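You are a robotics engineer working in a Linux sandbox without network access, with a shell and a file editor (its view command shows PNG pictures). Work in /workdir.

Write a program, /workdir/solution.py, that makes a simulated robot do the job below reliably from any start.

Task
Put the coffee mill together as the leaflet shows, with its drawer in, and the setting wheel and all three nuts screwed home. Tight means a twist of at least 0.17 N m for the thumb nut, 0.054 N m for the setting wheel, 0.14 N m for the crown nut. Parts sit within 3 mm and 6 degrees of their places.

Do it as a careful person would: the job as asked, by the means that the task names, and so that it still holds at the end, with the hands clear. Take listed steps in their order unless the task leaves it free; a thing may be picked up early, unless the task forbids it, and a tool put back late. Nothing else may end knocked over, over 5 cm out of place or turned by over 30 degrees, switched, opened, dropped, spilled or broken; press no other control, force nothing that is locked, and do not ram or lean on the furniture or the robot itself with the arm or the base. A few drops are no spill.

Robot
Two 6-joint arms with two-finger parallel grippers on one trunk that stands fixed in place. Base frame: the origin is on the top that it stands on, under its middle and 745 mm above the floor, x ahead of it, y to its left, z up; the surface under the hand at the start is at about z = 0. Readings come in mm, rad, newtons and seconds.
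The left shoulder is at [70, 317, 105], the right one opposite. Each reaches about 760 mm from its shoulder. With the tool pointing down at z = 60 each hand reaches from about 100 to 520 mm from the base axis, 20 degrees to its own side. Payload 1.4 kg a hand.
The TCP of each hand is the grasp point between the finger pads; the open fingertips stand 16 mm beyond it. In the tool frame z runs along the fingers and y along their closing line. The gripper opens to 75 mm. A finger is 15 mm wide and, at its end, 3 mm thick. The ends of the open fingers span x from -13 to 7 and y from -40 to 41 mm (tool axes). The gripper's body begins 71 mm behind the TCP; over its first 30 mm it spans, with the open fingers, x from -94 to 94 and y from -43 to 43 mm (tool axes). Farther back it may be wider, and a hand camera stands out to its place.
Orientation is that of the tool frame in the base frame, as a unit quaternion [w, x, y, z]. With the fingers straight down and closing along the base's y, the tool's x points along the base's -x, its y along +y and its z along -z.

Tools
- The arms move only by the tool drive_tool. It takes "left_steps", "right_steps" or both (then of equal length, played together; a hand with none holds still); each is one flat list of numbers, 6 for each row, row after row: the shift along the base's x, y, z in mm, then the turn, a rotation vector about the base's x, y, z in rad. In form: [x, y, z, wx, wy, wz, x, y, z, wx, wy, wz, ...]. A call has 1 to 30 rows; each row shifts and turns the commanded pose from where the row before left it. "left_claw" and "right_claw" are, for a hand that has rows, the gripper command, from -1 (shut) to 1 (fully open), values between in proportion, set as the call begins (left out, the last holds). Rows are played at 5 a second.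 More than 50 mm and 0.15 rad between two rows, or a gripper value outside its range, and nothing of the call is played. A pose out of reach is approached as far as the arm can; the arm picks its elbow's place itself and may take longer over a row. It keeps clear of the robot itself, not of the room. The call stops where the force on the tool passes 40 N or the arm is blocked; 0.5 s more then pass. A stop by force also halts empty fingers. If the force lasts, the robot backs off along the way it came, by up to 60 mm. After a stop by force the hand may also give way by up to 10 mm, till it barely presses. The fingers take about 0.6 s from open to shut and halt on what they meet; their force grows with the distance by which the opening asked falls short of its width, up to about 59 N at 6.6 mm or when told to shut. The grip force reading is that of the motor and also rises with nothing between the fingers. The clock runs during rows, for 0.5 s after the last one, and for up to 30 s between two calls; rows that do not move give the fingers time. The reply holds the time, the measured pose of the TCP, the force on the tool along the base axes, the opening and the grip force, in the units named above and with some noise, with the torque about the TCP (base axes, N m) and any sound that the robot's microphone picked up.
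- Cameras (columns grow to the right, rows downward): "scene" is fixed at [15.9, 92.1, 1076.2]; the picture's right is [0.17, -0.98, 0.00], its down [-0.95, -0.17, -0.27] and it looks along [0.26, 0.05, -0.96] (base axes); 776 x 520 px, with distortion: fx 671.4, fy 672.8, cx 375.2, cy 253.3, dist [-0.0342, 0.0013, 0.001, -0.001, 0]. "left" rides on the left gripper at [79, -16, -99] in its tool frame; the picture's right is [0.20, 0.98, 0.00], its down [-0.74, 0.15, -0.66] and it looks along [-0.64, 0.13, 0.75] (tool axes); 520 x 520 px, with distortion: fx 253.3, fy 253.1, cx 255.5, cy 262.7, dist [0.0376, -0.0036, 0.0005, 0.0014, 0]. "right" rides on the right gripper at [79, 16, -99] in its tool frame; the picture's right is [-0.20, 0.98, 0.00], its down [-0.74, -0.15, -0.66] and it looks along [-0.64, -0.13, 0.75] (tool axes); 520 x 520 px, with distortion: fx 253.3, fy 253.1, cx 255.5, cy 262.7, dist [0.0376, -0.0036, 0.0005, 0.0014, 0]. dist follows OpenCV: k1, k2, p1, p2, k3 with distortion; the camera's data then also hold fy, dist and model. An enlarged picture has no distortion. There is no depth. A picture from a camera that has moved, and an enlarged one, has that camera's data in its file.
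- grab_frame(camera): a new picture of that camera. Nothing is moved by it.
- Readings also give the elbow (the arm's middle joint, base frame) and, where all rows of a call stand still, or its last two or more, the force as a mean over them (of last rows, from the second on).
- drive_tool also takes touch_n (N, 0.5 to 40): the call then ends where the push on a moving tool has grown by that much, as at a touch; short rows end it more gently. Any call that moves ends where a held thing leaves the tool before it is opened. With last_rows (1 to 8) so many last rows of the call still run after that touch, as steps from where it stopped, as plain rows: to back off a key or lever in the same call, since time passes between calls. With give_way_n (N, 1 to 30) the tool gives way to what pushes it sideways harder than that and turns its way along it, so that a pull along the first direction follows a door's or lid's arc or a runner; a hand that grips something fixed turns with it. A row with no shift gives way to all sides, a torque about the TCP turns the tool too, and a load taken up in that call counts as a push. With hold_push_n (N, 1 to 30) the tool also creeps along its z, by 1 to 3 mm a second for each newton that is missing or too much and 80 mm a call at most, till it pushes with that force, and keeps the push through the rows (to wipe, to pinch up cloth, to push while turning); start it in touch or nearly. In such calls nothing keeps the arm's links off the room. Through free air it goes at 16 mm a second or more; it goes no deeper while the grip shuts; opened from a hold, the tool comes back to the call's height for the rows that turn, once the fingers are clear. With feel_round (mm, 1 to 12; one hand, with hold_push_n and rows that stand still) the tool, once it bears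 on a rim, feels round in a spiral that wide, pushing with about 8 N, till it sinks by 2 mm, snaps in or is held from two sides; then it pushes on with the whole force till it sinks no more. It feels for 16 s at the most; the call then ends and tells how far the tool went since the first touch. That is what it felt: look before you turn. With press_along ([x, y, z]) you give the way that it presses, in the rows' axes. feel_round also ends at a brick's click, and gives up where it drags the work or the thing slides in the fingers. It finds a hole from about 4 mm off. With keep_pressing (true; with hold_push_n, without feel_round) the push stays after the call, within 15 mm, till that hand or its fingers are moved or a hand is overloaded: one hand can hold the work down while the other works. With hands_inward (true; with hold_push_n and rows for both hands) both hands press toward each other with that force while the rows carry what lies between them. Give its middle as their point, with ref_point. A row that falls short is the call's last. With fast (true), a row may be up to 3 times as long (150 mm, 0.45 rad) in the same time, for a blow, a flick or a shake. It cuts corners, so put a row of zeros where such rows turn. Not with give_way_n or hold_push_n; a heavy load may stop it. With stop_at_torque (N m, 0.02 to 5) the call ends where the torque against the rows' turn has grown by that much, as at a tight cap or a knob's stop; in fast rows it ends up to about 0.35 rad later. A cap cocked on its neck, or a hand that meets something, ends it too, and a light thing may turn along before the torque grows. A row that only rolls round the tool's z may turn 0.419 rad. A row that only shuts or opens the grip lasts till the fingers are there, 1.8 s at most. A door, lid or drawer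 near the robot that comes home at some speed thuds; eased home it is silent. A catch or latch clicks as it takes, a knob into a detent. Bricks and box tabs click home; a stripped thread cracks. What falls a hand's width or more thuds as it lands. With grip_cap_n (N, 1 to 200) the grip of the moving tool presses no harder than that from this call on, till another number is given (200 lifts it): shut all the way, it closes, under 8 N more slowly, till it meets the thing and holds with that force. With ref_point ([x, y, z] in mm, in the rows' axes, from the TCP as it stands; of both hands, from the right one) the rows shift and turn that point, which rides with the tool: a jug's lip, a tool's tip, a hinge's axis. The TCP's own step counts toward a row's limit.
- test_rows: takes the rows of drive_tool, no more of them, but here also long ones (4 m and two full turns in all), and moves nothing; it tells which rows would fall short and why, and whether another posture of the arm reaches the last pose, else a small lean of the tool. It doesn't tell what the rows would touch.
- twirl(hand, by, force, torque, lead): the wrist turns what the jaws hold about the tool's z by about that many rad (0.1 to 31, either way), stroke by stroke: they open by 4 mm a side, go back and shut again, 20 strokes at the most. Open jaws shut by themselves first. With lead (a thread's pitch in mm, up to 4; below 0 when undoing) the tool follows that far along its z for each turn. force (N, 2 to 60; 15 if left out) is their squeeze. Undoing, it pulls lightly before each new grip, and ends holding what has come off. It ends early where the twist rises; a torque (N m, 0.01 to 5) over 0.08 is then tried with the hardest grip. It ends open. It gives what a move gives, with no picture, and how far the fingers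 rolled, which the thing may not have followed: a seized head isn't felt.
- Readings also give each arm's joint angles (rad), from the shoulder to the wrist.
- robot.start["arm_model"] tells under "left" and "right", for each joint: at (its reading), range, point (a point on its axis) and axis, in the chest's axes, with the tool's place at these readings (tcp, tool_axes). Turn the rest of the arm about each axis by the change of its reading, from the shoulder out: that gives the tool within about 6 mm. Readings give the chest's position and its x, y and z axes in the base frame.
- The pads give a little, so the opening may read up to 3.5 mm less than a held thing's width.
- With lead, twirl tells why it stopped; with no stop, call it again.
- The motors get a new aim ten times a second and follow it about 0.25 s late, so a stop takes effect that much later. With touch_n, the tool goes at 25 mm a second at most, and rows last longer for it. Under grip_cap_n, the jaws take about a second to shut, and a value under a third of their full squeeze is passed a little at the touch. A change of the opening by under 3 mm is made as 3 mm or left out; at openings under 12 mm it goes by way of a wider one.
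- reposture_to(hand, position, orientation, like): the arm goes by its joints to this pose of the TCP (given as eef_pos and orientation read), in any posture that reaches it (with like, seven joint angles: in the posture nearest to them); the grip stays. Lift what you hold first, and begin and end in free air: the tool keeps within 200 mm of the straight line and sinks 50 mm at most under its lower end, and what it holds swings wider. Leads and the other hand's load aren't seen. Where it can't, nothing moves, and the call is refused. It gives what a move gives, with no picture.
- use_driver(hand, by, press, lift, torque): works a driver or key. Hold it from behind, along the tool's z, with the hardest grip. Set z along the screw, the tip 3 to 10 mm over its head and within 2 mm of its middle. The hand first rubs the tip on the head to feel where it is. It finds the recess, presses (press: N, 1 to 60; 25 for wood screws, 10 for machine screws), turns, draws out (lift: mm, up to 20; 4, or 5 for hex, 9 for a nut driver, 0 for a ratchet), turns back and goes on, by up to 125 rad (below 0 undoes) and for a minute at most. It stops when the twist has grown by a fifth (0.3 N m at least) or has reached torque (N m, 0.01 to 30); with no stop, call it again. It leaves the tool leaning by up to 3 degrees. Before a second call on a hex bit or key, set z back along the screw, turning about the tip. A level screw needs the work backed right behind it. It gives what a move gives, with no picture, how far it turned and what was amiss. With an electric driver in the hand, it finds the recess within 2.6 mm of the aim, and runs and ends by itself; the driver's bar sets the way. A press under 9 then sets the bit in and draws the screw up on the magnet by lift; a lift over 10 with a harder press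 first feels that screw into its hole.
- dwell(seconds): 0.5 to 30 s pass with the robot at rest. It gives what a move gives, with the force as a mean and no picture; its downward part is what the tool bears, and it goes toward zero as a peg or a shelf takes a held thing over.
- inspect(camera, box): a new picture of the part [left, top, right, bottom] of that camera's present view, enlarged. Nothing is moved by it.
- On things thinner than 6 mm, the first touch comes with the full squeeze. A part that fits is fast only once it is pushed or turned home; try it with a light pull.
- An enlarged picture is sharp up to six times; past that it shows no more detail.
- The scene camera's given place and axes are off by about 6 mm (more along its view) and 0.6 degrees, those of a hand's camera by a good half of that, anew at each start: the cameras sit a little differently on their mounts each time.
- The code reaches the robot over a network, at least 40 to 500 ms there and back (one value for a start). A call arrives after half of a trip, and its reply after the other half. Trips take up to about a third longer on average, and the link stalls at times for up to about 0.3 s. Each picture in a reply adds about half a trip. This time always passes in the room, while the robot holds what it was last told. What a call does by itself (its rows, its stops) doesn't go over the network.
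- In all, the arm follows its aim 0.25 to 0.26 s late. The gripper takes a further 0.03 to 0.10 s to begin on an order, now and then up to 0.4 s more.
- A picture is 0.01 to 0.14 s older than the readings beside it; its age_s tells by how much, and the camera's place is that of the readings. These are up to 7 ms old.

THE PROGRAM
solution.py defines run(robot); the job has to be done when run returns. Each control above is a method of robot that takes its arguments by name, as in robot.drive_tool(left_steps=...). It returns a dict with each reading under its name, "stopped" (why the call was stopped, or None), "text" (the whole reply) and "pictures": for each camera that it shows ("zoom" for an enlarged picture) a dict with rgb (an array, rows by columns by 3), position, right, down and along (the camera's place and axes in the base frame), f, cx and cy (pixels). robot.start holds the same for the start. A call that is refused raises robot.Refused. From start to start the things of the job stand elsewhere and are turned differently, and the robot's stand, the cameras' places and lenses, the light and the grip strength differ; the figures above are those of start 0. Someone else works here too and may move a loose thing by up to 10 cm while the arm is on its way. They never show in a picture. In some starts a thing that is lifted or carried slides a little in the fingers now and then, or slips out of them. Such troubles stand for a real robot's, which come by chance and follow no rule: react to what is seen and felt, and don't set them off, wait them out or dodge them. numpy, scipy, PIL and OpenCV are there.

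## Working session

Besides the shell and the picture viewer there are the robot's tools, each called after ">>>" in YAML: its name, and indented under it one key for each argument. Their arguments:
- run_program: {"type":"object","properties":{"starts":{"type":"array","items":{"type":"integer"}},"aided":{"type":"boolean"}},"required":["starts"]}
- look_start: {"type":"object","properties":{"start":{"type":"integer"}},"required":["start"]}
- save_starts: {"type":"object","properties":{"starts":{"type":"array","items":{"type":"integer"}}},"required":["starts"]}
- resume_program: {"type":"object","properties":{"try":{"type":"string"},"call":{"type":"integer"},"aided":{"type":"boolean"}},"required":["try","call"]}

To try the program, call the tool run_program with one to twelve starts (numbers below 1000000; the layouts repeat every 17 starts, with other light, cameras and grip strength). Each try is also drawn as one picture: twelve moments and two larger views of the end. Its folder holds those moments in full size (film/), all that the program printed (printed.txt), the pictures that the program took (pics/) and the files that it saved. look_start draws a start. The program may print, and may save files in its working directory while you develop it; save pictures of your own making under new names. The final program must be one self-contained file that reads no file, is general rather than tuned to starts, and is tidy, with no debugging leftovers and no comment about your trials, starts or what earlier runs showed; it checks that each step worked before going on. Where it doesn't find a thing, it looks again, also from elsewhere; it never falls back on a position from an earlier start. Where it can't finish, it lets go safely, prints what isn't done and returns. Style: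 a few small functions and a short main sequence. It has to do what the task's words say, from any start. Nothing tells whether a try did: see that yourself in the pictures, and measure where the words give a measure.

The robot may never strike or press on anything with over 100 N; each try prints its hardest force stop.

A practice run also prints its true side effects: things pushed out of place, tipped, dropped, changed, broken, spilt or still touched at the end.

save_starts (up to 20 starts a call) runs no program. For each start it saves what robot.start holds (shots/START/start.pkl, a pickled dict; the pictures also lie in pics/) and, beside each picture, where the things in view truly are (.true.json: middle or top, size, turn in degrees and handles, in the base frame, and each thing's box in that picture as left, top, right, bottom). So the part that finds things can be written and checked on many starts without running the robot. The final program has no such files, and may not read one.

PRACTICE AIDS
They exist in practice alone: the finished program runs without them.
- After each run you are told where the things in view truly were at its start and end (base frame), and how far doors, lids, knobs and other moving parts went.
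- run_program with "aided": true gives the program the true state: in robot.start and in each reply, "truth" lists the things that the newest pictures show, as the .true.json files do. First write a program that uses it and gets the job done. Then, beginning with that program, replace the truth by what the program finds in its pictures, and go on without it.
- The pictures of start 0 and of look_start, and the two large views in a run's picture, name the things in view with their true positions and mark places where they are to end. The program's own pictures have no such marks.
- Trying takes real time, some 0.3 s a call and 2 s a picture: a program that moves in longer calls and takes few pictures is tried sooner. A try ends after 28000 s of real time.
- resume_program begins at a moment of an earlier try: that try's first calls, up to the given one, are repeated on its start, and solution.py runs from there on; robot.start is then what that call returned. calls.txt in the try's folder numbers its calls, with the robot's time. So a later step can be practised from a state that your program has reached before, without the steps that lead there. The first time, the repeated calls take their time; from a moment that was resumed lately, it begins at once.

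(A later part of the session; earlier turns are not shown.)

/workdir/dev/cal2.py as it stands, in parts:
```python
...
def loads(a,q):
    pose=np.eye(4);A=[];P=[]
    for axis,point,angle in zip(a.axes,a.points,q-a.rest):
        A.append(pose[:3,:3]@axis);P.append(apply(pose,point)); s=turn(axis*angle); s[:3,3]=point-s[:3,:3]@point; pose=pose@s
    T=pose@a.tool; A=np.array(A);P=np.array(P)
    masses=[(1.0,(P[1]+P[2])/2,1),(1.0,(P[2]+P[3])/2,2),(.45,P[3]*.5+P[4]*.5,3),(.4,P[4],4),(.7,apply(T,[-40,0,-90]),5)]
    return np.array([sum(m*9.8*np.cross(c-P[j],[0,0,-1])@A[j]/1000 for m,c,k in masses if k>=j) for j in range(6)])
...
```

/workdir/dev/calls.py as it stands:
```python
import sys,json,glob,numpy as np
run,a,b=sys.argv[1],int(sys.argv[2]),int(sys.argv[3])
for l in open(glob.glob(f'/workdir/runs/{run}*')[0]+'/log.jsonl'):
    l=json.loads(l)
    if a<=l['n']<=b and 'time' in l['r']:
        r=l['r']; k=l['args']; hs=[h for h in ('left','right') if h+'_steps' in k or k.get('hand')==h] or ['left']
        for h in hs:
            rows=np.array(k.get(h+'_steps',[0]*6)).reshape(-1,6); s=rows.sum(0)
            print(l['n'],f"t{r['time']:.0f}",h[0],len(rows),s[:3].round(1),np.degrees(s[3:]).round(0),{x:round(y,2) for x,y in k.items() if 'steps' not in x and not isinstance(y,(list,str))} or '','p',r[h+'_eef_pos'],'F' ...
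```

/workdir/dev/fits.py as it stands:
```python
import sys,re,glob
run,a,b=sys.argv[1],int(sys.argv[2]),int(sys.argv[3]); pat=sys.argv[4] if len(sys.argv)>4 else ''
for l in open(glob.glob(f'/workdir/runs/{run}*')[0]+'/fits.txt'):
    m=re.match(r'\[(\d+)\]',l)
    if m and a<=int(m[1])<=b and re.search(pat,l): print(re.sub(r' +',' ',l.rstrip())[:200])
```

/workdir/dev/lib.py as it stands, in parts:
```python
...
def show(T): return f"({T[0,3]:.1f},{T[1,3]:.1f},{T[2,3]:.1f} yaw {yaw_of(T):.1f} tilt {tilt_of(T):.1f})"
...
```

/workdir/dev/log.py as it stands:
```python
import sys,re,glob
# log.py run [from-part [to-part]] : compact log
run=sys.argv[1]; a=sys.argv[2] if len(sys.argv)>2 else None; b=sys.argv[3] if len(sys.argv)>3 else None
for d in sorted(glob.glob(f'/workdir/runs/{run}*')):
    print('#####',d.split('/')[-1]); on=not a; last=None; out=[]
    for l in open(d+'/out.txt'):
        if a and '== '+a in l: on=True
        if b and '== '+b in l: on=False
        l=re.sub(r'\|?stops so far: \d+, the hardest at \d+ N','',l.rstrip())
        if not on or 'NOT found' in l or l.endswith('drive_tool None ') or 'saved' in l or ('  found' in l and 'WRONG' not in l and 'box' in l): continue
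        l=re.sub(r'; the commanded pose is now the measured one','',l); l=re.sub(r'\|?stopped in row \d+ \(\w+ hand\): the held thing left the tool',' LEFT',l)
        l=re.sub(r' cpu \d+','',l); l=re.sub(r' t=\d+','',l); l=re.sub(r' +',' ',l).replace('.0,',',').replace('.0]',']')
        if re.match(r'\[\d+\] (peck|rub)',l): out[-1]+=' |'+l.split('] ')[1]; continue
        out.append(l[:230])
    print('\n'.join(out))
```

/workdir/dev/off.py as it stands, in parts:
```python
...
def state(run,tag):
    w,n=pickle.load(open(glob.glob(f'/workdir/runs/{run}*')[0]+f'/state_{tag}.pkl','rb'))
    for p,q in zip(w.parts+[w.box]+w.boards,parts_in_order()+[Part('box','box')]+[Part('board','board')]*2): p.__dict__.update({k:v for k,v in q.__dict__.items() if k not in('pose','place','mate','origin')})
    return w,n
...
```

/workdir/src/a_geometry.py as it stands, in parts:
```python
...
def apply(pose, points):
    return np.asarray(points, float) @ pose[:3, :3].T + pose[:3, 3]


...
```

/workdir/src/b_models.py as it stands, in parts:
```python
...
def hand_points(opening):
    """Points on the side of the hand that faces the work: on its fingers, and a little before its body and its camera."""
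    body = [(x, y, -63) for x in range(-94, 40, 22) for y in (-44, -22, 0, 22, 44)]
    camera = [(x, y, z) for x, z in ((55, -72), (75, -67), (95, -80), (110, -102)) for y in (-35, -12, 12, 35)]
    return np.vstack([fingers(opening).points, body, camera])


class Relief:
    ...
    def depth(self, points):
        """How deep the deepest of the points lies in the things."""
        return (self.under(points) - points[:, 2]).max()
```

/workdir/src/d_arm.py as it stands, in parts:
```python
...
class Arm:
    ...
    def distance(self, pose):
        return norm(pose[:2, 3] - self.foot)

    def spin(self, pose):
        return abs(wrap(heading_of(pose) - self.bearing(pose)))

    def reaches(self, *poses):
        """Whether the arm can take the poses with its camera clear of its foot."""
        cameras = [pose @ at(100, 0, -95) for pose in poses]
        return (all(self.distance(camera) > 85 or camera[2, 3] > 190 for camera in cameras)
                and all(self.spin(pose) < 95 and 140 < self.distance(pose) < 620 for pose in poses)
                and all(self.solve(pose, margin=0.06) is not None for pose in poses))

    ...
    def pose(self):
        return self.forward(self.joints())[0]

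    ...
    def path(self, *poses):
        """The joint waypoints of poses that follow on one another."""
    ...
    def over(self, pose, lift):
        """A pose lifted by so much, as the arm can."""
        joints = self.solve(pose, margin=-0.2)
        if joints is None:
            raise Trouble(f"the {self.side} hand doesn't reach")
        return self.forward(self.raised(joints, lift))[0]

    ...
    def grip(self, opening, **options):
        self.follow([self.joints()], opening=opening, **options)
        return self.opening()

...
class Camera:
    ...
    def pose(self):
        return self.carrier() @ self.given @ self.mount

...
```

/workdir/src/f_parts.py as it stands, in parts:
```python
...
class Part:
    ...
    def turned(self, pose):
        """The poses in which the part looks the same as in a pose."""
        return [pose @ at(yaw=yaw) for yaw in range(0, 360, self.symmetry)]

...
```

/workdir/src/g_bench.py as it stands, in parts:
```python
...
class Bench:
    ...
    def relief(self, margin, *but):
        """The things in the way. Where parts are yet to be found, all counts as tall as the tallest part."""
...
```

View /workdir/v/out.png

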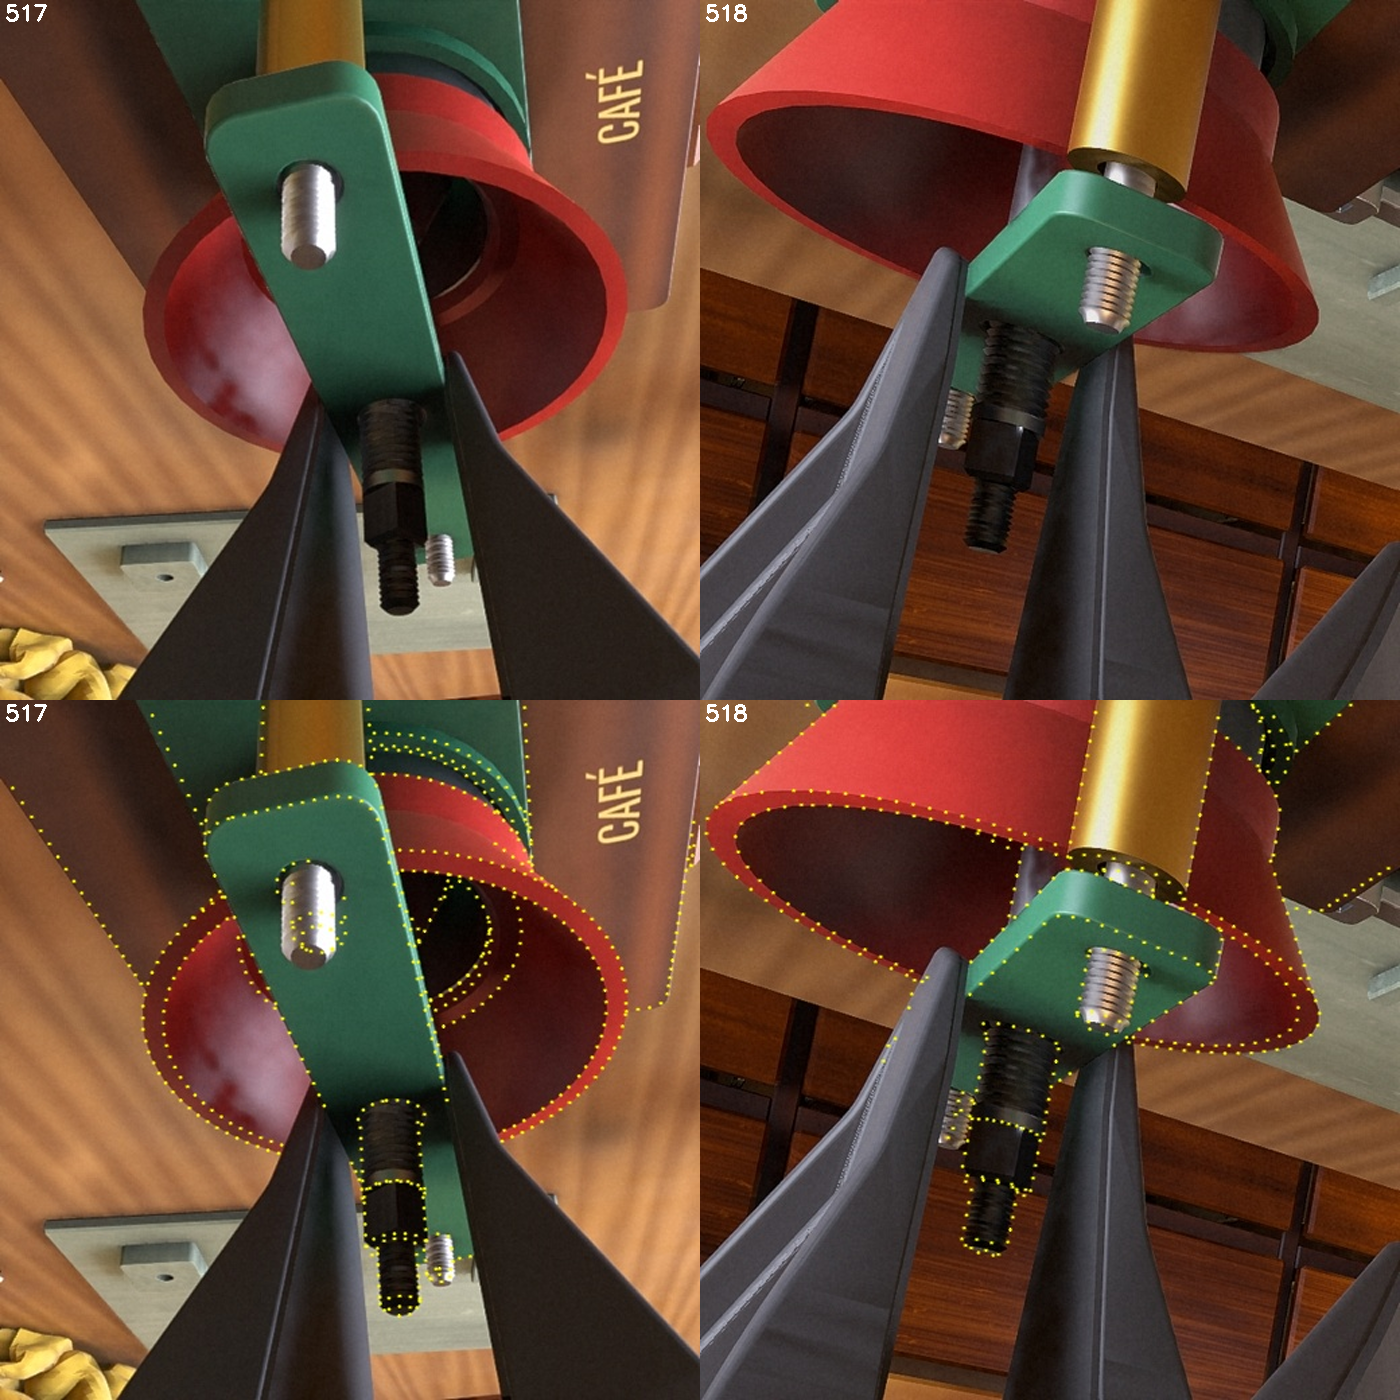

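```bash
cd /workdir && python3 dev/fits.py 053_start148 326 407 seen | cut -c1-150; echo; python3 dev/fits.py 053_start149 310 490 seen | cut -c1-150; echo; python3 dev/fits.py 053_start152 353 386 seen | cut -c1-150; echo; python3 dev/fits.py 052 10 51 seen | cut -c1-150;  python3 dev/fits.py 053_start154 371 403 seen | cut -c1-150
```

```text
[332] seen (-0.13,-5.34,171.4) yaw -91.7 tilt 0.5 [-0.76 0.25 67. ] [([0.0, -4.5, 171.0], 95.0, 1)]
[336] seen (0.86,0.37,98.4) yaw -90.2 tilt 0.7 [-0.76 0.25 67. ] [([1.0, 0.5, 98.0], 97.0, 1)]
[344] seen (-1.76,-0.66,92.5) yaw -90.2 tilt 0.3 [-0.68 0.39 67. ] [([-1.0, -0.5, 93.0], 98.0, 0)]
[347] seen (-0.12,1.02,91.9) yaw -90.6 tilt 0.3 [-0.6 0.37 67. ] [([0.0, 1.5, 92.0], 98.0, 0)]
[351] seen (-1.02,0.98,92.8) yaw -90.6 tilt 0.2 [-0.66 0.37 67. ] [([0.0, 1.5, 93.0], 98.0, 0)]
[354] seen (-0.62,1.34,84.6) yaw -90.7 tilt 0.3 [-0.7 0.66 67. ] [([0.0, 1.5, 85.0], 98.0, 0)]
[357] seen (-0.56,1.28,84.5) yaw -90.7 tilt 0.7 [-0.69 0.78 67. ] [([0.0, 1.5, 85.0], 98.0, 1)]
[362] seen (-1.33,1.36,84.7) yaw -89.5 tilt 0.6 [-0.58 0.84 67. ] [([-1.0, 1.5, 85.0], 98.0, 0)]
[367] seen (-0.46,0.79,84.0) yaw -79.6 tilt 0.3 [-0.54 0.95 67. ] [([0.0, 0.5, 84.0], 108.0, 0)]
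[370] seen (-0.42,0.77,84.0) yaw -79.6 tilt 0.3 [-0.23 0.94 67. ] [([0.0, 0.5, 84.0], 108.0, 0)]
[397] seen (-1.66,2.00,84.7) yaw -81.6 tilt 2.0 [-0.51 1.1 67. ] [([-2.0, 2.5, 85.0], 113.0, 2)]
[400] seen (-1.00,0.89,83.7) yaw -83.1 tilt 1.6 [-0.54 1.1 67. ] [([-1.0, 1.5, 84.0], 113.0, 2)]
[403] seen (-0.50,1.06,81.0) yaw -81.9 tilt 0.7 [-0.35 1.11 67. ] [([0.0, 1.5, 81.0], 115.0, 1)]

[317] seen (-0.95,2.11,177.8) yaw 88.9 tilt 1.3 [ 0.29 -0.31 67. ] [([-0.9, 1.8, 178.0], -83.0, 1)]
[321] seen (-2.82,0.92,97.5) yaw 89.9 tilt 0.5 [ 0.29 -0.31 67. ] [([-2.6, 0.3, 98.0], -82.0, 0)]
[326] seen (1.38,-0.01,92.3) yaw 89.7 tilt 0.2 [ 0.39 -0.43 67. ] [([1.4, -0.4, 93.0], -82.0, 0)]
[331] seen (0.23,-0.70,92.8) yaw 89.5 tilt 0.4 [ 0.47 -0.43 67. ] [([0.1, -0.9, 93.0], -82.0, 0)]
[334] seen (0.12,-0.72,84.0) yaw 89.6 tilt 0.5 [-0.08 -0.58 67. ] [([0.1, -0.9, 84.0], -82.0, 1)]
[337] seen (0.09,-0.64,84.0) yaw 89.8 tilt 0.6 [-0.01 -0.68 67. ] [([0.1, -0.9, 84.0], -82.0, 1)]
[342] seen (0.04,-1.04,84.1) yaw 90.2 tilt 0.2 [-0.18 -0.86 67. ] [([-0.3, -1.8, 84.0], -82.0, 0)]
[347] seen (-0.13,-0.87,84.1) yaw 100.2 tilt 0.2 [ 0.15 -1.09 67. ] [([-0.3, -1.8, 84.0], -72.0, 0)]
[350] seen (-0.16,-0.85,84.1) yaw 100.3 tilt 0.3 [-0.06 -0.97 67. ] [([-0.3, -1.8, 84.0], -72.0, 0)]
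[368] seen (0.21,-1.44,84.7) yaw 100.6 tilt 0.5 [-0.03 -1.01 67. ] [([0.6, -2.2, 85.0], -71.0, 0)]
[371] seen (0.20,-1.38,84.7) yaw 100.8 tilt 0.7 [-0.05 -0.95 67. ] [([0.6, -2.2, 85.0], -71.0, 1)]
[376] seen (0.01,-0.70,84.0) yaw 100.2 tilt 0.6 [-0.26 -0.75 67. ] [([0.5, 0.0, 84.0], -71.0, 1)]
[380] seen (-0.08,-0.63,84.0) yaw 101.1 tilt 1.0 [-0.49 -0.48 67. ] [([0.1, -0.9, 84.0], -71.0, 1)]
[383] seen (-0.06,-0.62,84.0) yaw 100.7 tilt 1.0 [-0.54 -0.52 67. ] [([0.1, -0.9, 84.0], -71.0, 1)]
[403] seen (0.13,-0.23,83.9) yaw 100.7 tilt 1.5 [-0.26 -0.7 67. ] [([0.5, 0.0, 84.0], -70.0, 2)]
[406] seen (0.12,-0.36,83.9) yaw 100.4 tilt 1.6 [-0.09 -0.88 67. ] [([0.5, 0.0, 84.0], -70.0, 2)]
[411] seen (0.12,-0.90,83.9) yaw 100.9 tilt 0.0 [-0.07 -0.85 67. ] [([1.0, -1.3, 84.0], -70.0, 0)]
[415] seen (-0.01,-0.79,84.0) yaw 101.2 tilt 0.9 [ 0.01 -0.7 67. ] [([0.1, -0.9, 84.0], -70.0, 1)]
[418] seen (0.06,-0.76,84.0) yaw 101.2 tilt 0.6 [ 0.06 -0.75 67. ] [([0.1, -0.9, 84.0], -70.0, 1)]
[436] seen (0.94,-0.94,84.1) yaw 103.4 tilt 1.3 [ 0.18 -0.9 67. ] [([2.3, -0.8, 84.0], -67.0, 1)]
[439] seen (0.36,-0.84,83.6) yaw 104.4 tilt 1.4 [ 0.26 -0.92 67. ] [([1.0, -1.3, 84.0], -67.0, 1)]
[444] seen (0.47,-0.81,83.9) yaw 101.9 tilt 0.1 [ 0.37 -0.9 67. ] [([1.0, -1.3, 84.0], -70.0, 0)]
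[448] seen (-0.01,-0.92,83.9) yaw 102.5 tilt 1.0 [ 0.19 -0.88 67. ] [([0.1, -0.9, 84.0], -70.0, 1)]
[451] seen (0.08,-0.91,83.9) yaw 102.3 tilt 0.7 [-0.15 -0.6 67. ] [([0.1, -0.9, 84.0], -70.0, 1)]
[470] seen (0.61,-0.89,83.8) yaw 102.2 tilt 0.9 [ 0.14 -0.92 67. ] [([1.0, -1.3, 84.0], -67.0, 1)]
[473] seen (0.31,-0.77,83.8) yaw 102.8 tilt 0.2 [ 0.27 -1.02 67. ] [([1.0, -1.3, 84.0], -67.0, 0)]
[478] seen (0.11,-0.82,83.8) yaw 103.2 tilt 0.2 [ 0.01 -0.88 67. ] [([1.0, -1.3, 84.0], -67.0, 0)]
[482] seen (-0.14,-0.81,83.8) yaw 104.0 tilt 1.1 [-0.02 -1.01 67. ] [([0.1, -0.9, 84.0], -67.0, 1)]
[485] seen (-0.03,-0.81,83.8) yaw 104.0 tilt 0.8 [-0.12 -0.91 67. ] [([0.1, -0.9, 84.0], -67.0, 1)]

[360] seen (1.75,-5.25,172.6) yaw -121.2 tilt 0.8 [-0.16 0.59 67. ] [([1.5, -4.7, 173.0], 66.0, 1)]
[364] seen (3.32,-0.09,98.1) yaw -120.4 tilt 0.5 [-0.16 0.59 67. ] [([2.2, 0.3, 98.0], 67.0, 0)]
[368] seen (-0.95,1.13,92.5) yaw -121.5 tilt 0.4 [-0.31 0.71 67. ] [([-1.7, 0.8, 93.0], 67.0, 0)]
[371] seen (-0.62,1.22,84.4) yaw -120.9 tilt 0.4 [-0.33 0.69 67. ] [([-0.7, 0.7, 85.0], 67.0, 0)]
[374] seen (-0.54,1.21,84.3) yaw -121.4 tilt 0.4 [-0.39 0.72 67. ] [([-0.7, 0.7, 85.0], 67.0, 0)]
[379] seen (-0.29,0.78,83.8) yaw -120.8 tilt 0.0 [-0.55 0.76 67. ] [([-0.7, 0.7, 84.0], 69.0, 0)]
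[382] seen (-0.34,0.64,81.1) yaw -120.5 tilt 0.7 [-0.25 0.65 67. ] [([-0.7, 0.7, 81.0], 69.0, 1)]

[18] seen (-0.76,-3.14,173.2) yaw -118.6 tilt 1.1 [-0. -0.03 67. ] [([0.1, -2.4, 173.0], 62.0, 1)]
[22] seen (0.56,1.86,95.4) yaw -119.7 tilt 0.4 [-0. -0.03 67. ] [([0.8, 1.5, 95.0], 61.0, 1)]
[26] seen (-1.53,-1.43,92.5) yaw -119.2 tilt 0.3 [ 0.06 -0.01 67. ] [([-1.7, -1.1, 93.0], 61.0, 0)]
[32] seen (-0.41,0.67,90.2) yaw -118.9 tilt 0.2 [ 0.04 -0.01 67. ] [([-0.4, 0.7, 90.0], 61.0, 0)]
[35] seen (1.12,-0.30,92.6) yaw -118.9 tilt 0.2 [ 0.04 -0.05 67. ] [([1.4, -0.6, 93.0], 61.0, 0)]
[38] seen (-0.66,-0.38,92.9) yaw -118.5 tilt 0.3 [ 0.14 -0.09 67. ] [([-0.6, -0.3, 93.0], 61.0, 0)]
[41] seen (-0.09,0.54,83.8) yaw -118.8 tilt 0.3 [ 0.4 -0.16 67. ] [([0.6, 0.5, 84.0], 61.0, 0)]
[44] seen (-0.07,0.54,83.8) yaw -118.7 tilt 0.4 [ 0.38 -0.06 67. ] [([0.6, 0.5, 84.0], 61.0, 0)]
[47] seen (-0.05,0.03,81.9) yaw -119.1 tilt 0.7 [ 0.56 -0.15 67. ] [([0.6, 0.5, 82.0], 65.0, 1)]
[379] seen (-0.81,0.10,180.8) yaw 90.8 tilt 1.5 [-0.81 0.21 67. ] [([-1.6, -1.1, 181.0], -89.0, 1)]
[383] seen (-0.87,-0.51,98.2) yaw 90.5 tilt 0.2 [-0.81 0.21 67. ] [([-1.6, -1.1, 98.0], -89.0, 0)]
[390] seen (-0.14,0.92,92.5) yaw 91.0 tilt 0.2 [-0.9 0.07 67. ] [([-1.2, 0.9, 92.0], -89.0, 0)]
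[393] seen (-1.53,-0.43,92.4) yaw 91.0 tilt 0.3 [-0.91 0.13 67. ] [([-1.6, -1.1, 93.0], -89.0, 0)]
[396] seen (-1.01,0.17,91.4) yaw 91.0 tilt 0.3 [-0.97 0.14 67. ] [([-1.4, -0.1, 92.0], -89.0, 0)]
[399] seen (-1.39,0.27,82.7) yaw 90.8 tilt 0.2 [-0.82 0.09 67. ] [([-1.4, -0.1, 83.0], -89.0, 0)]
```

```bash
cd /workdir && python3 dev/calls.py 053_start149 320 390 | cut -c1-170; python3 dev/log.py 053_start149 | head -40 | cut -c1-200
```

```text
322 t519 r 3 [-0.2  3.  -5.8] [ 0. -0. -0.]  p [188.8, -128.8, 118.9] F [-0.1, 1.8, 1.0] T [-0.02, 0.06, -0.02] w 2.7 58.9 
323 t520 r 3 [ 0.3  0.5 -0.5] [0. 0. 0.]  p [189.5, -127.0, 118.7] F [0.9, 1.4, 1.8] T [-0.05, 0.06, 0.03] w 2.7 59.0 
324 t522 r 3 [-0.2 -0.5 -0.2] [ 0.  0. -0.]  p [189.1, -127.5, 118.5] F [-1.1, 1.5, -0.5] T [-0.06, 0.04, 0.0] w 2.7 58.7 
327 t524 r 3 [ 0.8 -0.6 -0.2] [-0.  0. -0.]  p [189.6, -127.2, 118.7] F [-1.0, 2.1, 0.4] T [-0.04, 0.02, 0.0] w 2.7 58.6 
328 t525 r 3 [ 0.2 -0.7 -0.3] [-0. -0. -0.]  p [190.6, -128.3, 118.7] F [0.2, 1.5, 0.7] T [-0.07, 0.06, -0.05] w 2.7 58.9 
329 t526 r 3 [-0.4  0.  -0.2] [-0.  0. -0.]  p [190.1, -128.5, 118.8] F [-0.5, 1.6, 1.1] T [-0.05, 0.08, -0.03] w 2.7 58.8 
332 t528 r 2 [ -0.4   0.  -10.7] [-0.  0.  0.]  p [189.9, -128.2, 109.9] F [-2.7, -1.0, 1.9] T [-0.01, -0.03, -0.07] w 2.7 59.2 
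335 t530 r 1 [-0.1 -0.1 -2.5] [-0.  0.  0.]  p [190.0, -128.4, 109.7] F [-2.2, -0.1, 5.5] T [-0.02, 0.0, -0.01] w 2.7 58.9 
338 t533 r 7 [0.1 0.  0.2] [-0.  0.  0.]  p [189.7, -127.7, 110.1] F [-0.3, 0.2, 2.6] T [-0.01, 0.04, 0.0] w 2.7 58.9 
339 t535 r 7 [ 0.3 -0.4  0.2] [-0.  0. -0.]  p [190.0, -127.9, 110.0] F [0.2, 0.7, 2.7] T [-0.01, -0.04, 0.01] w 2.7 58.9 
340 t537 r 7 [ 0.1 -0.3  0. ] [0. 0. 0.]  p [190.6, -128.1, 110.5] F [-3.6, -1.7, 7.5] T [-0.13, -0.04, -0.09] w 2.7 58.9 
343 t540 r 7 [ 1.5 -3.   0. ] [1. 0. 6.]  p [192.2, -130.9, 110.3] F [-3.0, -0.8, 5.6] T [-0.04, -0.06, -0.04] w 2.7 58.8 
344 t542 r 7 [ 0.7 -1.2  0.1] [0. 0. 2.]  p [193.9, -132.2, 111.1] F [-2.0, 0.5, 2.3] T [0.0, 0.02, -0.02] w 2.7 59.1 
345 t544 r 7 [-0.3 -0.4  0.3] [-0.  0.  1.]  p [193.0, -132.6, 110.1] F [0.0, 0.3, 4.2] T [-0.05, 0.03, -0.01] w 2.7 59.3 
348 t546 r 1 [-0.   0.1 -2.9] [-0.  0.  0.]  p [193.0, -132.6, 109.9] F [-2.4, 0.0, 5.2] T [-0.02, -0.02, -0.04] w 2.7 59.2 
351 t548 r 1 [0. 0. 0.] [0. 0. 0.] {'right_claw': -0.29} p [192.7, -132.9, 106.2] F [-0.3, 0.1, 1.7] T [-0.03, 0.05, 0.01] w 26.9 0.0 
352 t549 r 2 [ 0.7  0.  45.1] [ 0.  0. -0.]  p [193.6, -133.7, 146.7] F [0.0, -1.2, -1.6] T [0.05, -0.02, -0.02] w 26.9 0.0 
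355 t551 l 2 [ 0.3  0.3 40. ] [-0.  0. -0.]  p [256.9, 62.8, 229.2] F [-2.4, 0.9, -1.3] T [-0.04, -0.05, -0.01] w 74.5 0.1 
356 t552 r 2 [ 0.6 -0.  40.1] [ 0.  0. -0.]  p [195.2, -132.5, 186.5] F [-1.4, 0.0, -1.6] T [0.05, -0.01, -0.02] w 26.9 0.0 
357 t557 r 18 [-18.6 -30.3  11.8] [ -6.  26. -75.] {'right_claw': 1.0} p [176.3, -162.2, 200.7] F [0.4, 2.3, 1.9] T [0.0, 0.03, -0.05] w 74.5 0.1 
360 t575 r 11 [  8.9  46.6 -43.1] [ -7. -26.  45.] {'right_claw': -0.13} p [186.0, -114.9, 158.0] F [-0.1, 1.9, 1.4] T [-0.01, 0.0, -0.02] w 32.6 0.0 
362 t576 r 3 [  1.4  -0.6 -10.2] [-0.  1.  0.]  p [186.5, -115.7, 147.8] F [-0.9, 2.8, 2.3] T [0.04, 0.02, -0.07] w 32.6 0.1 
364 t579 r 6 [  0.4   0.2 -35.1] [-0. -0. -0.]  p [187.3, -116.8, 113.3] F [-0.3, 1.5, 2.4] T [-0.01, -0.01, -0.03] w 32.6 0.1 
365 t580 r 1 [0. 0. 0.] [0. 0. 0.] {'right_claw': -1.0} p [187.1, -116.9, 113.2] F [-0.1, 0.6, 0.9] T [0.02, -0.03, -0.01] w 2.4 58.8 
369 t582 r 1 [-0.2 -0.2 -5.2] [ 0.  0. -0.]  p [187.1, -117.1, 112.9] F [-1.1, 0.6, 5.2] T [-0.08, 0.04, -0.04] w 2.4 59.5 
372 t586 r 7 [-0.   0.   0.4] [-0.  0. -0.]  p [186.6, -116.3, 113.1] F [-2.7, 0.7, 5.3] T [-0.02, 0.01, 0.0] w 2.4 59.1 
373 t588 r 7 [ 0.2 -0.4 -0. ] [ 0.  0. -0.]  p [187.0, -117.0, 112.5] F [-2.2, 1.4, 4.7] T [-0.03, -0.01, -0.02] w 2.4 59.5 
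374 t590 r 7 [0. 0. 0.] [-0. -0. -0.]  p [186.7, -117.2, 112.2] F [-1.5, 0.4, 3.4] T [-0.07, 0.0, -0.08] w 2.4 58.7 
377 t593 r 8 [ 0. -0. -0.] [-0. -0.  0.]  p [186.4, -117.4, 111.9] F [-2.9, -2.0, 4.1] T [0.11, -0.11, -0.06] w 2.4 59.1 
378 t595 r 8 [-0. -0. -0.] [-0. -0. -0.]  p [186.2, -117.4, 112.4] F [-1.1, -2.3, 2.2] T [-0.03, -0.11, 0.05] w 2.4 59.0 
381 t597 r 1 [ 0.1 -0.  -2.6] [-0.  0.  0.]  p [186.4, -117.4, 112.3] F [-1.8, -3.2, 3.5] T [0.05, -0.05, 0.04] w 2.4 58.9 
384 t599 r 1 [0. 0. 0.] [0. 0. 0.] {'right_claw': -0.29} p [186.4, -117.6, 109.8] F [-0.8, 0.4, 1.5] T [-0.09, 0.0, 0.0] w 26.4 0.0 
385 t600 r 2 [ 0.6  0.1 45. ] [0. 0. 0.]  p [187.9, -119.1, 147.9] F [-1.4, -2.5, -2.8] T [0.04, -0.02, -0.02] w 26.4 0.1 
388 t602 l 2 [ 0.3  0.3 39.9] [-0.  0. -0.]  p [257.3, 61.9, 269.6] F [-0.7, 1.1, -2.6] T [-0.04, -0.07, -0.02] w 74.5 0.0 
389 t603 r 2 [ 0.6  0.  40.1] [0. 0. 0.]  p [188.4, -117.5, 187.2] F [-0.9, -2.6, -2.1] T [0.02, 0.0, 0.0] w 26.4 0.1 
390 t607 r 16 [-11.6 -44.6  11.1] [  7.  24. -44.] {'right_claw': 1.0} p [176.7, -161.8, 202.0] F [1.2, 0.9, 0.1] T [-0.01, 0.01, 0.0] w 75.0 0.0 
##### 053_start149
[3] leaflet 3 [[[768, 92], [518, 97], [510, -330], [760, -335]]]
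[39] found first board [38] (345.9,240.5,-2.9 yaw 82.6 tilt 0.0) ?
[43] found second board [38] (342.3,-320.3,-2.8 yaw 94.4 tilt 0.0) ?
[76] found drawer [74, 75] (253.9,308.4,5.0 yaw -97.3 tilt 0.0) [10, -1, -4] -0
[77] found burr seat [74, 75] (280.9,169.7,14.6 yaw 172.6 tilt 0.0) [10, -1, -2] -0
[78] found burr ring [74, 75] (421.2,220.2,7.0 yaw 82.7 tilt 0.0) [9, -2, -1] 0
[83] found hopper [74, 75] (435.9,-388.9,8.8 yaw 94.7 tilt 0.0) [12, 0, 1] 0
[84] found first pillar [74, 75] (439.3,320.5,6.9 yaw 82.7 tilt 0.0) [9, -2, -1] 0
[85] found second pillar [74, 75] (433.5,274.9,6.8 yaw 82.7 tilt 0.0) [9, -2, -1] 0
[86] found bridge [74, 75] (398.4,-301.8,16.5 yaw 4.9 tilt 0.0) [12, 0, 1] -0
[87] found first thumb nut [74, 75] (258.9,-428.8,8.2 yaw 94.7 tilt 0.0) [13, 0, 0] 0
[88] found second thumb nut [74, 75] (254.1,-374.2,8.2 yaw 94.7 tilt 0.0) [12, 0, 0] 0
[89] found thrust washer [74, 75] (263.8,-313.3,16.4 yaw 94.7 tilt 0.0) [12, 0, 0] 0
[90] found setting wheel [74, 75] (318.3,-363.6,8.7 yaw 94.7 tilt 0.0) [12, 0, 1] 0
[92] found crank [74, 75] (312.6,-245.9,15.9 yaw 4.9 tilt 0.0) [13, 0, 0] -0
[93] found crown nut [74, 75] (323.9,-423.3,8.3 yaw 94.7 tilt 0.0) [13, 1, 0] 0
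[98] found spindle [96, 97] (415.4,146.9,21.0 yaw 82.7 tilt 0.0) [8, 1, -2] 0
[98] cal [1 2 4 1 4 3 3 3 6 3 4 2 1 2 2 2 1 1 6 3 2 2 2 2 1]
[98] == drawer
[107] took left 3.2 r 237 spin 1 hold [ 0. -1. -1. -0. -0. 0.]
[118] put (285,435,0.0 yaw -90.0 tilt 0.0)
[127] MOVED mill box [350. -71. 69.] [335. -68. 69.] -115.0 0
[134] box right (335,-75,0.0 yaw -120.0 tilt 0.0) (343.2,-71.6,-1.6 yaw -119.2 tilt 0.0)
[142] took left 16.7 r 236 spin 34 hold [ 0. 1. -0. 0. -1. 0.]
[179] sits True [ 0.5 -1.4 0. 0. 0. -0.3] [([1.6, -62.5, 10.8], 1, 0)]
[179] == burr seat
[188] MOVED mill box [336. -77. 69.] [224. -97. 69.] 117.0 0
[195] box left (230,-90,0.0 yaw 110.0 tilt 0.0) (228.5,-97.5,-2.6 yaw 113.6 tilt 0.0)
[198] drawer out 1.8 [([-0.9, -62.1, 10.8], -1, 0, [10, 51])]
[206] took left 61.4 r 251 spin 23 hold [-1. 0. -1. -0. -0. 0.]
[241] sits True [ 0. -0.4 0. 0. 0. 0.2] [([0.1, -0.9, 62.5], -180, 0)]
[241] == burr ring
[250] took left 51.2 r 365 spin 5 hold [-0. 0. 0. 1. 0. 0.]
[273] sits True [ 0.3 -0.3 0. -0. -0. -90.6] [([0.1, -0.9, 67], 89, 0)]
[273] == spindle
[282] took left 9.2 r 381 spin 14 hold [ 0. 1. 1. -1. 0. -1.]
[301] sits True [ 0.6 0.1 0. -0. -0. -121.9] [([0.5, 0, 69.5], 59, 0)]
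[301] == hopper
[310] took right 2.7 r 325 spin 14 hold [-1. 3. -1. -1. -1. 1.] |peck 81.1 |peck 81.5
```

```bash
cd /workdir && cat dev/spy.py | head -60; cat > dev/track.py <<'E'
import sys,json,glob
run,name,a,b=sys.argv[1],sys.argv[2],int(sys.argv[3]),int(sys.argv[4])
for l in open(glob.glob(f'/workdir/runs/{run}*')[0]+'/log.jsonl'):
    l=json.loads(l)
    if a<=l['n']<=b:
        t=[(t['centre'],t['yaw'],t.get('tilt')) for t in (l.get('truth') or l['r'].get('truth') or []) if name in t['name']]
        if t: print(l['n'],t)
E
for x in "053_start148 hopper 315 333" "053_start149 hopper 301 318" "053_start152 hopper 344 361" "053_start154 hopper 363 380"; do python3 dev/track.py $x; echo; done; python3 dev/fits.py 053_start149 301 318; python3 dev/fits.py 053_start148 315 333
```

```text
import json,time,os,pickle,cv2,numpy as np
class Spy:
    def __init__(s,robot):
        s._r=robot; s.start=robot.start; s.n=0; s.f=open('log.jsonl','w'); s.last=robot.start; s.truth=robot.start.get('truth'); s.Refused=robot.Refused; s.log=open('out.txt','w')
        s.known={}; s.current=None
        os.makedirs('my',exist_ok=True)
    def say(s,*a):
        print(f"[{s.n} t={s.last['time']:.0f}]",*a,file=s.log); s.log.flush()
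    def watch(s):
        for name in {t['name'] for t in s.truth}:
            now=[t for t in s.truth if t['name']==name]; old=s.known.setdefault(name,[])
            for t in now:
                c=np.array(t['centre']); d=[np.linalg.norm(c-o) for o in old]
                if len(old)<(2 if name in('thumb nut','brass pillar') else 1) and (not d or min(d)>8): old.append(c); continue
                k=int(np.argmin(d))
                if d[k]>8 and name!=s.current and (c[2]<55 and name!='grounds drawer' or name=='mill box'): s.say('   MOVED',name,old[k],c,t.get('yaw'),t.get('tilt'))
                old[k]=c
    def __getattr__(s,name):
        def call(**k):
            t=time.time(); r=getattr(s._r,name)(**k); s.n+=1
            if 'left_eef_pos' in r: s.last=r
            if r.get('truth'): s.truth=r['truth']; s.watch()
            s.f.write(json.dumps(dict(n=s.n,name=name,args=k,wall=time.time()-t,r={a:b for a,b in r.items() if a not in('pictures',)}),default=lambda o:np.asarray(o).tolist())+'\n'); s.f.flush()
            extra=[l for l in r.get('text','').split('\n') if not l.startswith(('time:','left_','right_','chest','left joints allow','right joints allow')) and 'of its own' not in l and name not in ('grab_frame','inspect')]
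            if extra or r.get('stopped'): s.say('   >>',name,r.get('stopped'),'|'.join(extra))
            for c,p in r.get('pictures',{}).items():
                cv2.imwrite(f'my/{s.n:04d}.jpg',p['rgb'][...,::-1],[1,95])
                pickle.dump(dict({a:b for a,b in p.items() if a!='rgb'},camera=k.get('camera'),truth=r.get('truth'),read={a:b for a,b in s.last.items() if a not in('pictures','text','truth')}),open(f'my/{s.n:04d}.pkl','wb'))
            return r
        return call
315 [([432.0, -187.0, 24.0], -84.0, 0)]
316 [([432.0, -187.0, 24.0], -84.0, 0)]
317 [([432.0, -187.0, 24.0], -84.0, 0)]
318 [([432.0, -187.0, 24.0], -84.0, 0)]
319 [([432.0, -187.0, 24.0], -84.0, 0)]
320 [([432.0, -187.0, 24.0], -84.0, 0)]
321 [([432.0, -187.0, 24.0], -84.0, 0)]
322 [([432.0, -187.0, 24.0], -84.0, 0)]
323 [([432.0, -187.0, 24.0], -84.0, 0)]
324 [([434.0, -187.0, 25.0], -80.0, 2)]
325 [([434.0, -186.0, 46.0], -80.0, 3)]
326 [([434.0, -186.0, 46.0], -80.0, 3)]
327 [([243.0, 88.0, 187.0], 5.0, 1)]
328 [([243.0, 88.0, 187.0], 5.0, 1)]
329 [([243.0, 88.0, 187.0], 5.0, 1)]
330 [([243.0, 88.0, 187.0], 5.0, 1)]
331 [([243.0, 88.0, 187.0], 5.0, 1)]
332 [([243.0, 88.0, 187.0], 5.0, 1)]
333 [([248.0, 86.0, 181.0], 7.0, 1)]

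301 [([424.0, -389.0, 24.0], -85.0, 0)]
302 [([424.0, -389.0, 24.0], -85.0, 0)]
303 [([424.0, -389.0, 24.0], -85.0, 0)]
304 [([379.0, -367.0, 24.0], -83.0, 0)]
305 [([378.0, -366.0, 24.0], -83.0, 0)]
306 [([378.0, -366.0, 24.0], -83.0, 0)]
307 [([378.0, -366.0, 24.0], -83.0, 0)]
308 [([380.0, -368.0, 25.0], -79.0, 2)]
309 [([376.0, -368.0, 44.0], -79.0, 4)]
310 [([376.0, -368.0, 44.0], -79.0, 4)]
311 [([377.0, -367.0, 44.0], -79.0, 3)]
312 [([215.0, -98.0, 194.0], 31.0, 1)]
313 [([215.0, -98.0, 194.0], 31.0, 1)]
314 [([215.0, -98.0, 194.0], 31.0, 1)]
315 [([215.0, -98.0, 194.0], 31.0, 1)]
316 [([215.0, -98.0, 194.0], 31.0, 1)]
317 [([215.0, -98.0, 194.0], 31.0, 1)]
318 [([217.0, -97.0, 181.0], 32.0, 0)]

344 [([443.0, -160.0, 24.0], -87.0, 0)]
345 [([443.0, -160.0, 24.0], -87.0, 0)]
346 [([443.0, -160.0, 24.0], -87.0, 0)]
347 [([443.0, -160.0, 24.0], -87.0, 0)]
348 [([443.0, -160.0, 24.0], -87.0, 0)]
349 [([443.0, -160.0, 24.0], -87.0, 0)]
350 [([443.0, -160.0, 24.0], -87.0, 0)]
351 [([447.0, -159.0, 25.0], -81.0, 2)]
352 [([443.0, -160.0, 39.0], -81.0, 4)]
353 [([443.0, -160.0, 39.0], -81.0, 4)]
354 [([443.0, -160.0, 39.0], -81.0, 3)]
355 [([248.0, 116.0, 189.0], -16.0, 1)]
356 [([249.0, 116.0, 189.0], -16.0, 1)]
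357 [([249.0, 116.0, 189.0], -16.0, 1)]
358 [([249.0, 116.0, 189.0], -16.0, 1)]
359 [([249.0, 116.0, 189.0], -16.0, 1)]
360 [([249.0, 116.0, 189.0], -16.0, 1)]
361 [([252.0, 120.0, 183.0], -15.0, 0)]

363 [([425.0, -420.0, 24.0], -91.0, 0)]
364 [([425.0, -420.0, 24.0], -91.0, 0)]
365 [([425.0, -420.0, 24.0], -91.0, 0)]
366 [([425.0, -420.0, 24.0], -91.0, 0)]
367 [([425.0, -420.0, 24.0], -91.0, 0)]
368 [([425.0, -420.0, 24.0], -91.0, 0)]
369 [([427.0, -420.0, 25.0], -89.0, 1)]
370 [([422.0, -420.0, 39.0], -89.0, 3)]
371 [([422.0, -420.0, 39.0], -89.0, 3)]
372 [([422.0, -420.0, 40.0], -89.0, 3)]
373 [([233.0, -91.0, 196.0], 12.0, 1)]
374 [([233.0, -91.0, 197.0], 12.0, 1)]
375 [([233.0, -91.0, 197.0], 12.0, 1)]
376 [([233.0, -91.0, 197.0], 12.0, 1)]
377 [([233.0, -91.0, 197.0], 12.0, 1)]
378 [([233.0, -91.0, 197.0], 12.0, 1)]
379 [([233.0, -91.0, 197.0], 12.0, 1)]
380 [([233.0, -92.0, 180.0], 12.0, 0)]

[301] fit fit_mill [300, 301] spindle 0.77/405 [-0.1 0.6 0.2 -0. -0.1 -0.2] - 0.84/1662 [ 0.3 0.1 -0. -0.1 0.3 -0. ] [ 0. -0. 0.] [-0. -0.1 -0. ]
[301] saved spindle call 301
[303] fit locate [303] - 0.82/582 (435.6,-391.5,7.2 yaw 94.7 tilt 0.3)[ 1.6 -0.8 -1.6 -0.1 -0.2 0. ]
[303] fit locate [303] - 0.82/580 (435.4,-391.4,7.3 yaw 94.7 tilt 0.1)[ 0.5 -0.4 -0.7 -0. -0.1 -0. ]
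[305] fit locate [305] - 0.15/773 (432.0,-387.4,7.4 yaw 94.7 tilt 1.6)[-0.2 -0.5 0.1 -1.6 0.1 0. ]
[305] fit locate [305] - 0.15/747 (436.3,-384.9,-1.2 yaw 94.7 tilt 1.4)[ 1.1 0.2 -0.6 1.1 -0.9 0. ]
[305] fit locate [305] - 0.15/778 (429.8,-387.8,16.0 yaw 94.7 tilt 0.3)[-0.5 0.1 0.6 -0.2 -0.2 0. ]
[305] fit locate [305] - 0.17/622 (436.1,-389.4,8.3 yaw 94.8 tilt 13.3)[-0.6 1.3 0.9 0.6 0.3 -0. ]
[305] fit locate [305] - 0.16/813 (435.8,-389.7,7.0 yaw 94.8 tilt 13.3)[ 0.8 -0.7 -0.4 -0.4 -0.3 -0. ]
[305] fit locate [305] - 0.19/780 (434.1,-388.3,8.3 yaw 94.8 tilt 13.1)[-0.9 0.3 0.9 -0.1 0.9 -0. ]
[305] fit locate [305] - 0.13/658 (436.5,-392.4,8.2 yaw 94.8 tilt 12.7)[-0.2 -0.4 0.8 -0.2 -0.7 0. ]
[306] fit locate [306] - 0.77/457 (389.9,-368.7,7.2 yaw 94.7 tilt 0.3)[-0.5 0.2 -0.1 -0.1 -0.3 0. ]
[306] fit locate [306] - 0.76/456 (389.8,-368.6,7.3 yaw 94.7 tilt 0.1)[ 0.3 -0.3 -0.7 -0. -0.1 0. ]
[310] fit check_hold [310] hopper 0.79/532 (387.6,-369.9,27.1 yaw 93.5 tilt 3.3)[ 1.7 -0.5 -0.1 -1. 1.5 -1.3]
[310] fit check_hold [310] hopper 0.79/531 (387.6,-369.9,27.1 yaw 93.5 tilt 3.3)[-0.6 -1.1 -0.7 -1. 1.5 -1.2]
[314] fit locate [314] - 0.83/1023 (227.1,-97.9,-3.7 yaw 113.3 tilt 0.1)[ 0.8 -1.3 -1. 0. -0.2 -0.2]
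[314] fit locate [314] - 0.82/1024 (227.2,-97.6,-3.5 yaw 113.3 tilt 0.1)[-0.4 -4.6 -3.5 -0. 0. 0. ]
[315] fit check_hold [315] hopper 0.79/542 (227.6,-100.6,174.4 yaw -157.4 tilt 1.5)[-0. 0. -0.1 0. 0.1 -0.8]
[315] fit check_hold [315] hopper 0.79/542 (227.6,-100.6,174.5 yaw -157.4 tilt 1.5)[-0.1 0.3 -0.2 0. 0.1 -0.8]
[317] fit fit_mill [316, 317] hopper 0.85/381 [ 0.1 0.2 0. 0.2 0. -0.1] - 0.84/1762 [-0.4 -0.8 0.2 -0.4 0.3 0.2] [ 0. -0. -0.] [-0.3 0.2 0.2]
[317] seen (-0.95,2.11,177.8) yaw 88.9 tilt 1.3 [ 0.29 -0.31 67. ] [([-0.9, 1.8, 178.0], -83.0, 1)]
[315] fit fit_mill [314, 315] spindle 0.68/427 [ 0.4 1.1 0.3 -0.1 -0. 0. ] - 0.84/1820 [-0.1 0.1 0.2 -0. -0. -0.1] [-0. 0. 0.] [-0.1 -0. -0.1]
[315] saved spindle call 315
[318] fit locate [318] - 0.81/590 (420.8,-189.2,9.3 yaw 95.7 tilt 0.3)[-0.2 0.2 0.8 -0.1 -0.2 -0. ]
[318] fit locate [318] - 0.80/590 (420.7,-189.1,9.3 yaw 95.7 tilt 0.1)[-1.1 0.8 1.3 -0.1 -0.1 -0. ]
[322] fit locate [322] - 0.80/756 (420.4,-188.7,8.5 yaw 95.7 tilt 0.2)[ 0.9 -0.6 -0.9 -0.1 -0.1 0. ]
[322] fit locate [322] - 0.80/756 (420.4,-188.7,8.5 yaw 95.7 tilt 0.1)[-0.4 0.3 0.5 -0.1 -0.1 0. ]
[326] fit check_hold [326] hopper 0.80/561 (421.4,-188.7,31.2 yaw 96.5 tilt 2.7)[ 1.7 -0.3 1. -1.3 1.5 0.8]
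[326] fit check_hold [326] hopper 0.79/563 (421.4,-188.7,31.2 yaw 96.6 tilt 2.7)[-0.2 -1.5 -0.9 -1.3 1.5 1. ]
[329] fit locate [329] - 0.83/749 (238.2,88.6,0.8 yaw -90.7 tilt 0.1)[ 0.4 2. 1.1 -0. 0.1 -0.3]
[329] fit locate [329] - 0.82/746 (238.2,88.5,0.7 yaw -90.7 tilt 0.0)[-0. 1.1 0.7 -0. 0. 0. ]
[330] fit check_hold [330] hopper 0.77/564 (235.5,88.8,172.2 yaw 178.0 tilt 0.6)[ 0.2 0.8 -0.6 0.8 0.1 -1.4]
[330] fit check_hold [330] hopper 0.77/564 (235.5,88.8,172.2 yaw 177.8 tilt 0.6)[-0.2 0.3 0.2 0.8 0.1 -1.7]
[332] fit fit_mill [331, 332] hopper 0.76/371 [ 0.1 0.3 -0.1 0.2 0.1 -0.4] - 0.81/1620 [ 0.4 0.3 -0.3 0. 0.2 0.1] [-0. -0. 0.] [0.1 0.1 0.1]
[332] seen (-0.13,-5.34,171.4) yaw -91.7 tilt 0.5 [-0.76 0.25 67. ] [([0.0, -4.5, 171.0], 95.0, 1)]
```

```bash
cd /workdir && cat dev/ed.py && cat > /tmp/t5.py <<'E'
import sys; sys.path.insert(0,'/workdir/dev')
from off import *
w,n=state('053_start149','second_pillar')
p=w.parts[7]; print(show(p.pose),show(w.box.pose))
rel=w.relief(6,p)
for arm in w.arms:
  for lean in p.grip.leans:
    for h in p.grip.headings:
        hold=p.grip.hold(h,lean)
        print(arm.side,lean,h,round(rel.depth(apply(p.pose@hold,hand_points(p.grip.open))),1),arm.reaches(p.pose@hold),arm.reaches(at(z=45)@p.pose@hold),round(arm.spin(p.pose@hold)),round(arm.distance(p.pose@hold)),[(round(arm.spin(w.box.pose@pl@hold)),arm.reaches(w.box.pose@pl@hold),arm.reaches(w.box.pose@p.over(pl)@at(z=10)@hold)) for pl in p.turned(p.home)])
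print([(q.name,show(q.pose)) for q in w.parts if q.pose is not None])
E
python3 /tmp/t5.py
```

```text
def sub(f,a,b,n=1):
    f='/workdir/'+f; s=open(f).read(); assert s.count(a)>=1,(f,a); assert n!=1 or s.count(a)==1,(f,a,s.count(a)); open(f,'w').write(s.replace(a,b))
def cut(f,a,b,new):
    f='/workdir/'+f; s=open(f).read(); i=s.index(a); j=s.index(b,i) if b else len(s); open(f,'w').write(s[:i]+new+s[j:])
(398.4,-301.8,16.5 yaw 4.9 tilt 0.0) (228.6,-98.0,-4.1 yaw 113.1 tilt 0.3)
left 15 0 -7.6 False False 66 690 [(180, False, False), (0, True, False)]
left 15 180 -7.6 False False 115 691 [(0, True, False), (180, False, False)]
left 20 0 -7.7 False False 66 689 [(180, False, False), (0, True, True)]
left 20 180 30.5 False False 115 691 [(0, True, True), (180, False, False)]
left 25 0 -8.0 False False 66 689 [(180, False, False), (0, True, True)]
left 25 180 42.7 False False 115 692 [(0, True, True), (180, False, False)]
right 15 0 -7.6 True True 5 337 [(63, True, False), (117, False, False)]
right 15 180 -7.6 False False 175 340 [(117, False, False), (63, True, False)]
right 20 0 -7.7 True True 5 336 [(63, True, False), (118, False, False)]
right 20 180 30.5 False False 175 341 [(118, False, False), (63, True, False)]
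right 25 0 -8.0 True True 5 335 [(64, True, False), (118, False, False)]
right 25 180 42.7 False False 175 342 [(118, False, False), (64, True, False)]
[('bridge', '(398.4,-301.8,16.5 yaw 4.9 tilt 0.0)'), ('first thumb nut', '(258.9,-428.8,8.2 yaw 94.7 tilt 0.0)'), ('second thumb nut', '(254.1,-374.2,8.2 yaw 94.7 tilt 0.0)'), ('thrust washer', '(263.8,-313.3,16.4 yaw 94.7 tilt 0.0)'), ('setting wheel', '(318.3,-363.6,8.7 yaw 94.7 tilt 0.0)'), ('crank', '(312.6,-245.9,15.9 yaw 4.9 tilt 0.0)'), ('crown nut', '(323.9,-423.3,8.3 yaw 94.7 tilt 0.0)')]
```

```bash
cd /workdir && cat > /tmp/t6.py <<'E'
import sys; sys.path.insert(0,'/workdir/dev')
from off import *
w,n=state('053_start149','second_pillar')
arm=w.arms[1]
for kind,k in (('bridge',7),('crank',12),('hopper',4),('seat',1)):
  p=w.parts[k]; print(kind)
  for r in (230,260,290):
    for lean in (15,25,35):
        row=[]
        for slant in (0,20,35,45,55,65,75):
            B=at(*arm.foot,0,50)@at(r,0,0,slant); hold=p.grip.hold(0,lean)
            top=[z for z in range(130,230,2) if arm.reaches(B@at(z=z)@hold)]
            row.append(max(top) if top else None)
        print(r,lean,row)
E
python3 /tmp/t6.py
```

```text
bridge
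230 15 [190, 184, 176, 168, 160, 150, 138]
230 25 [228, 222, 204, 190, 172, 154, 136]
230 35 [228, 228, 228, 210, 182, 154, None]
260 15 [192, 188, 180, 172, 164, 152, 142]
260 25 [228, 228, 212, 198, 180, 162, 142]
260 35 [228, 228, 228, 222, 194, 166, 136]
290 15 [192, 188, 180, 172, 164, 154, 142]
290 25 [228, 228, 216, 202, 184, 164, 144]
290 35 [228, 228, 228, 228, 202, 172, 140]
crank
230 15 [188, 182, 174, 166, 158, 148, 136]
230 25 [228, 220, 202, 188, 170, 152, 134]
230 35 [228, 228, 228, 208, 180, 152, None]
260 15 [190, 186, 178, 170, 162, 150, 140]
260 25 [228, 226, 210, 196, 178, 160, 140]
260 35 [228, 228, 228, 220, 192, 164, 134]
290 15 [190, 186, 178, 170, 162, 152, 140]
290 25 [228, 228, 214, 200, 182, 162, 142]
290 35 [228, 228, 228, 228, 200, 170, 138]
hopper
230 15 [138, 174, 198, 210, 218, 222, 216]
230 25 [178, 218, 228, 228, 228, 228, 214]
230 35 [222, 228, 228, 228, 228, 228, 186]
260 15 [146, 186, 212, 226, 228, 228, 228]
260 25 [190, 228, 228, 228, 228, 228, 228]
260 35 [228, 228, 228, 228, 228, 228, 218]
290 15 [148, 194, 222, 228, 228, 228, 228]
290 25 [198, 228, 228, 228, 228, 228, 228]
290 35 [228, 228, 228, 228, 228, 228, 228]
seat
230 15 [188, 184, 174, 168, 158, 148, 136]
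230 25 [228, 220, 204, 188, 172, 152, 134]
230 35 [228, 228, 228, 208, 180, 152, None]
260 15 [192, 186, 178, 170, 162, 152, 140]
260 25 [228, 226, 210, 196, 178, 160, 140]
260 35 [228, 228, 228, 220, 194, 164, 134]
290 15 [192, 188, 178, 172, 162, 152, 140]
290 25 [228, 228, 214, 200, 182, 162, 142]
290 35 [228, 228, 228, 228, 202, 170, 140]
```

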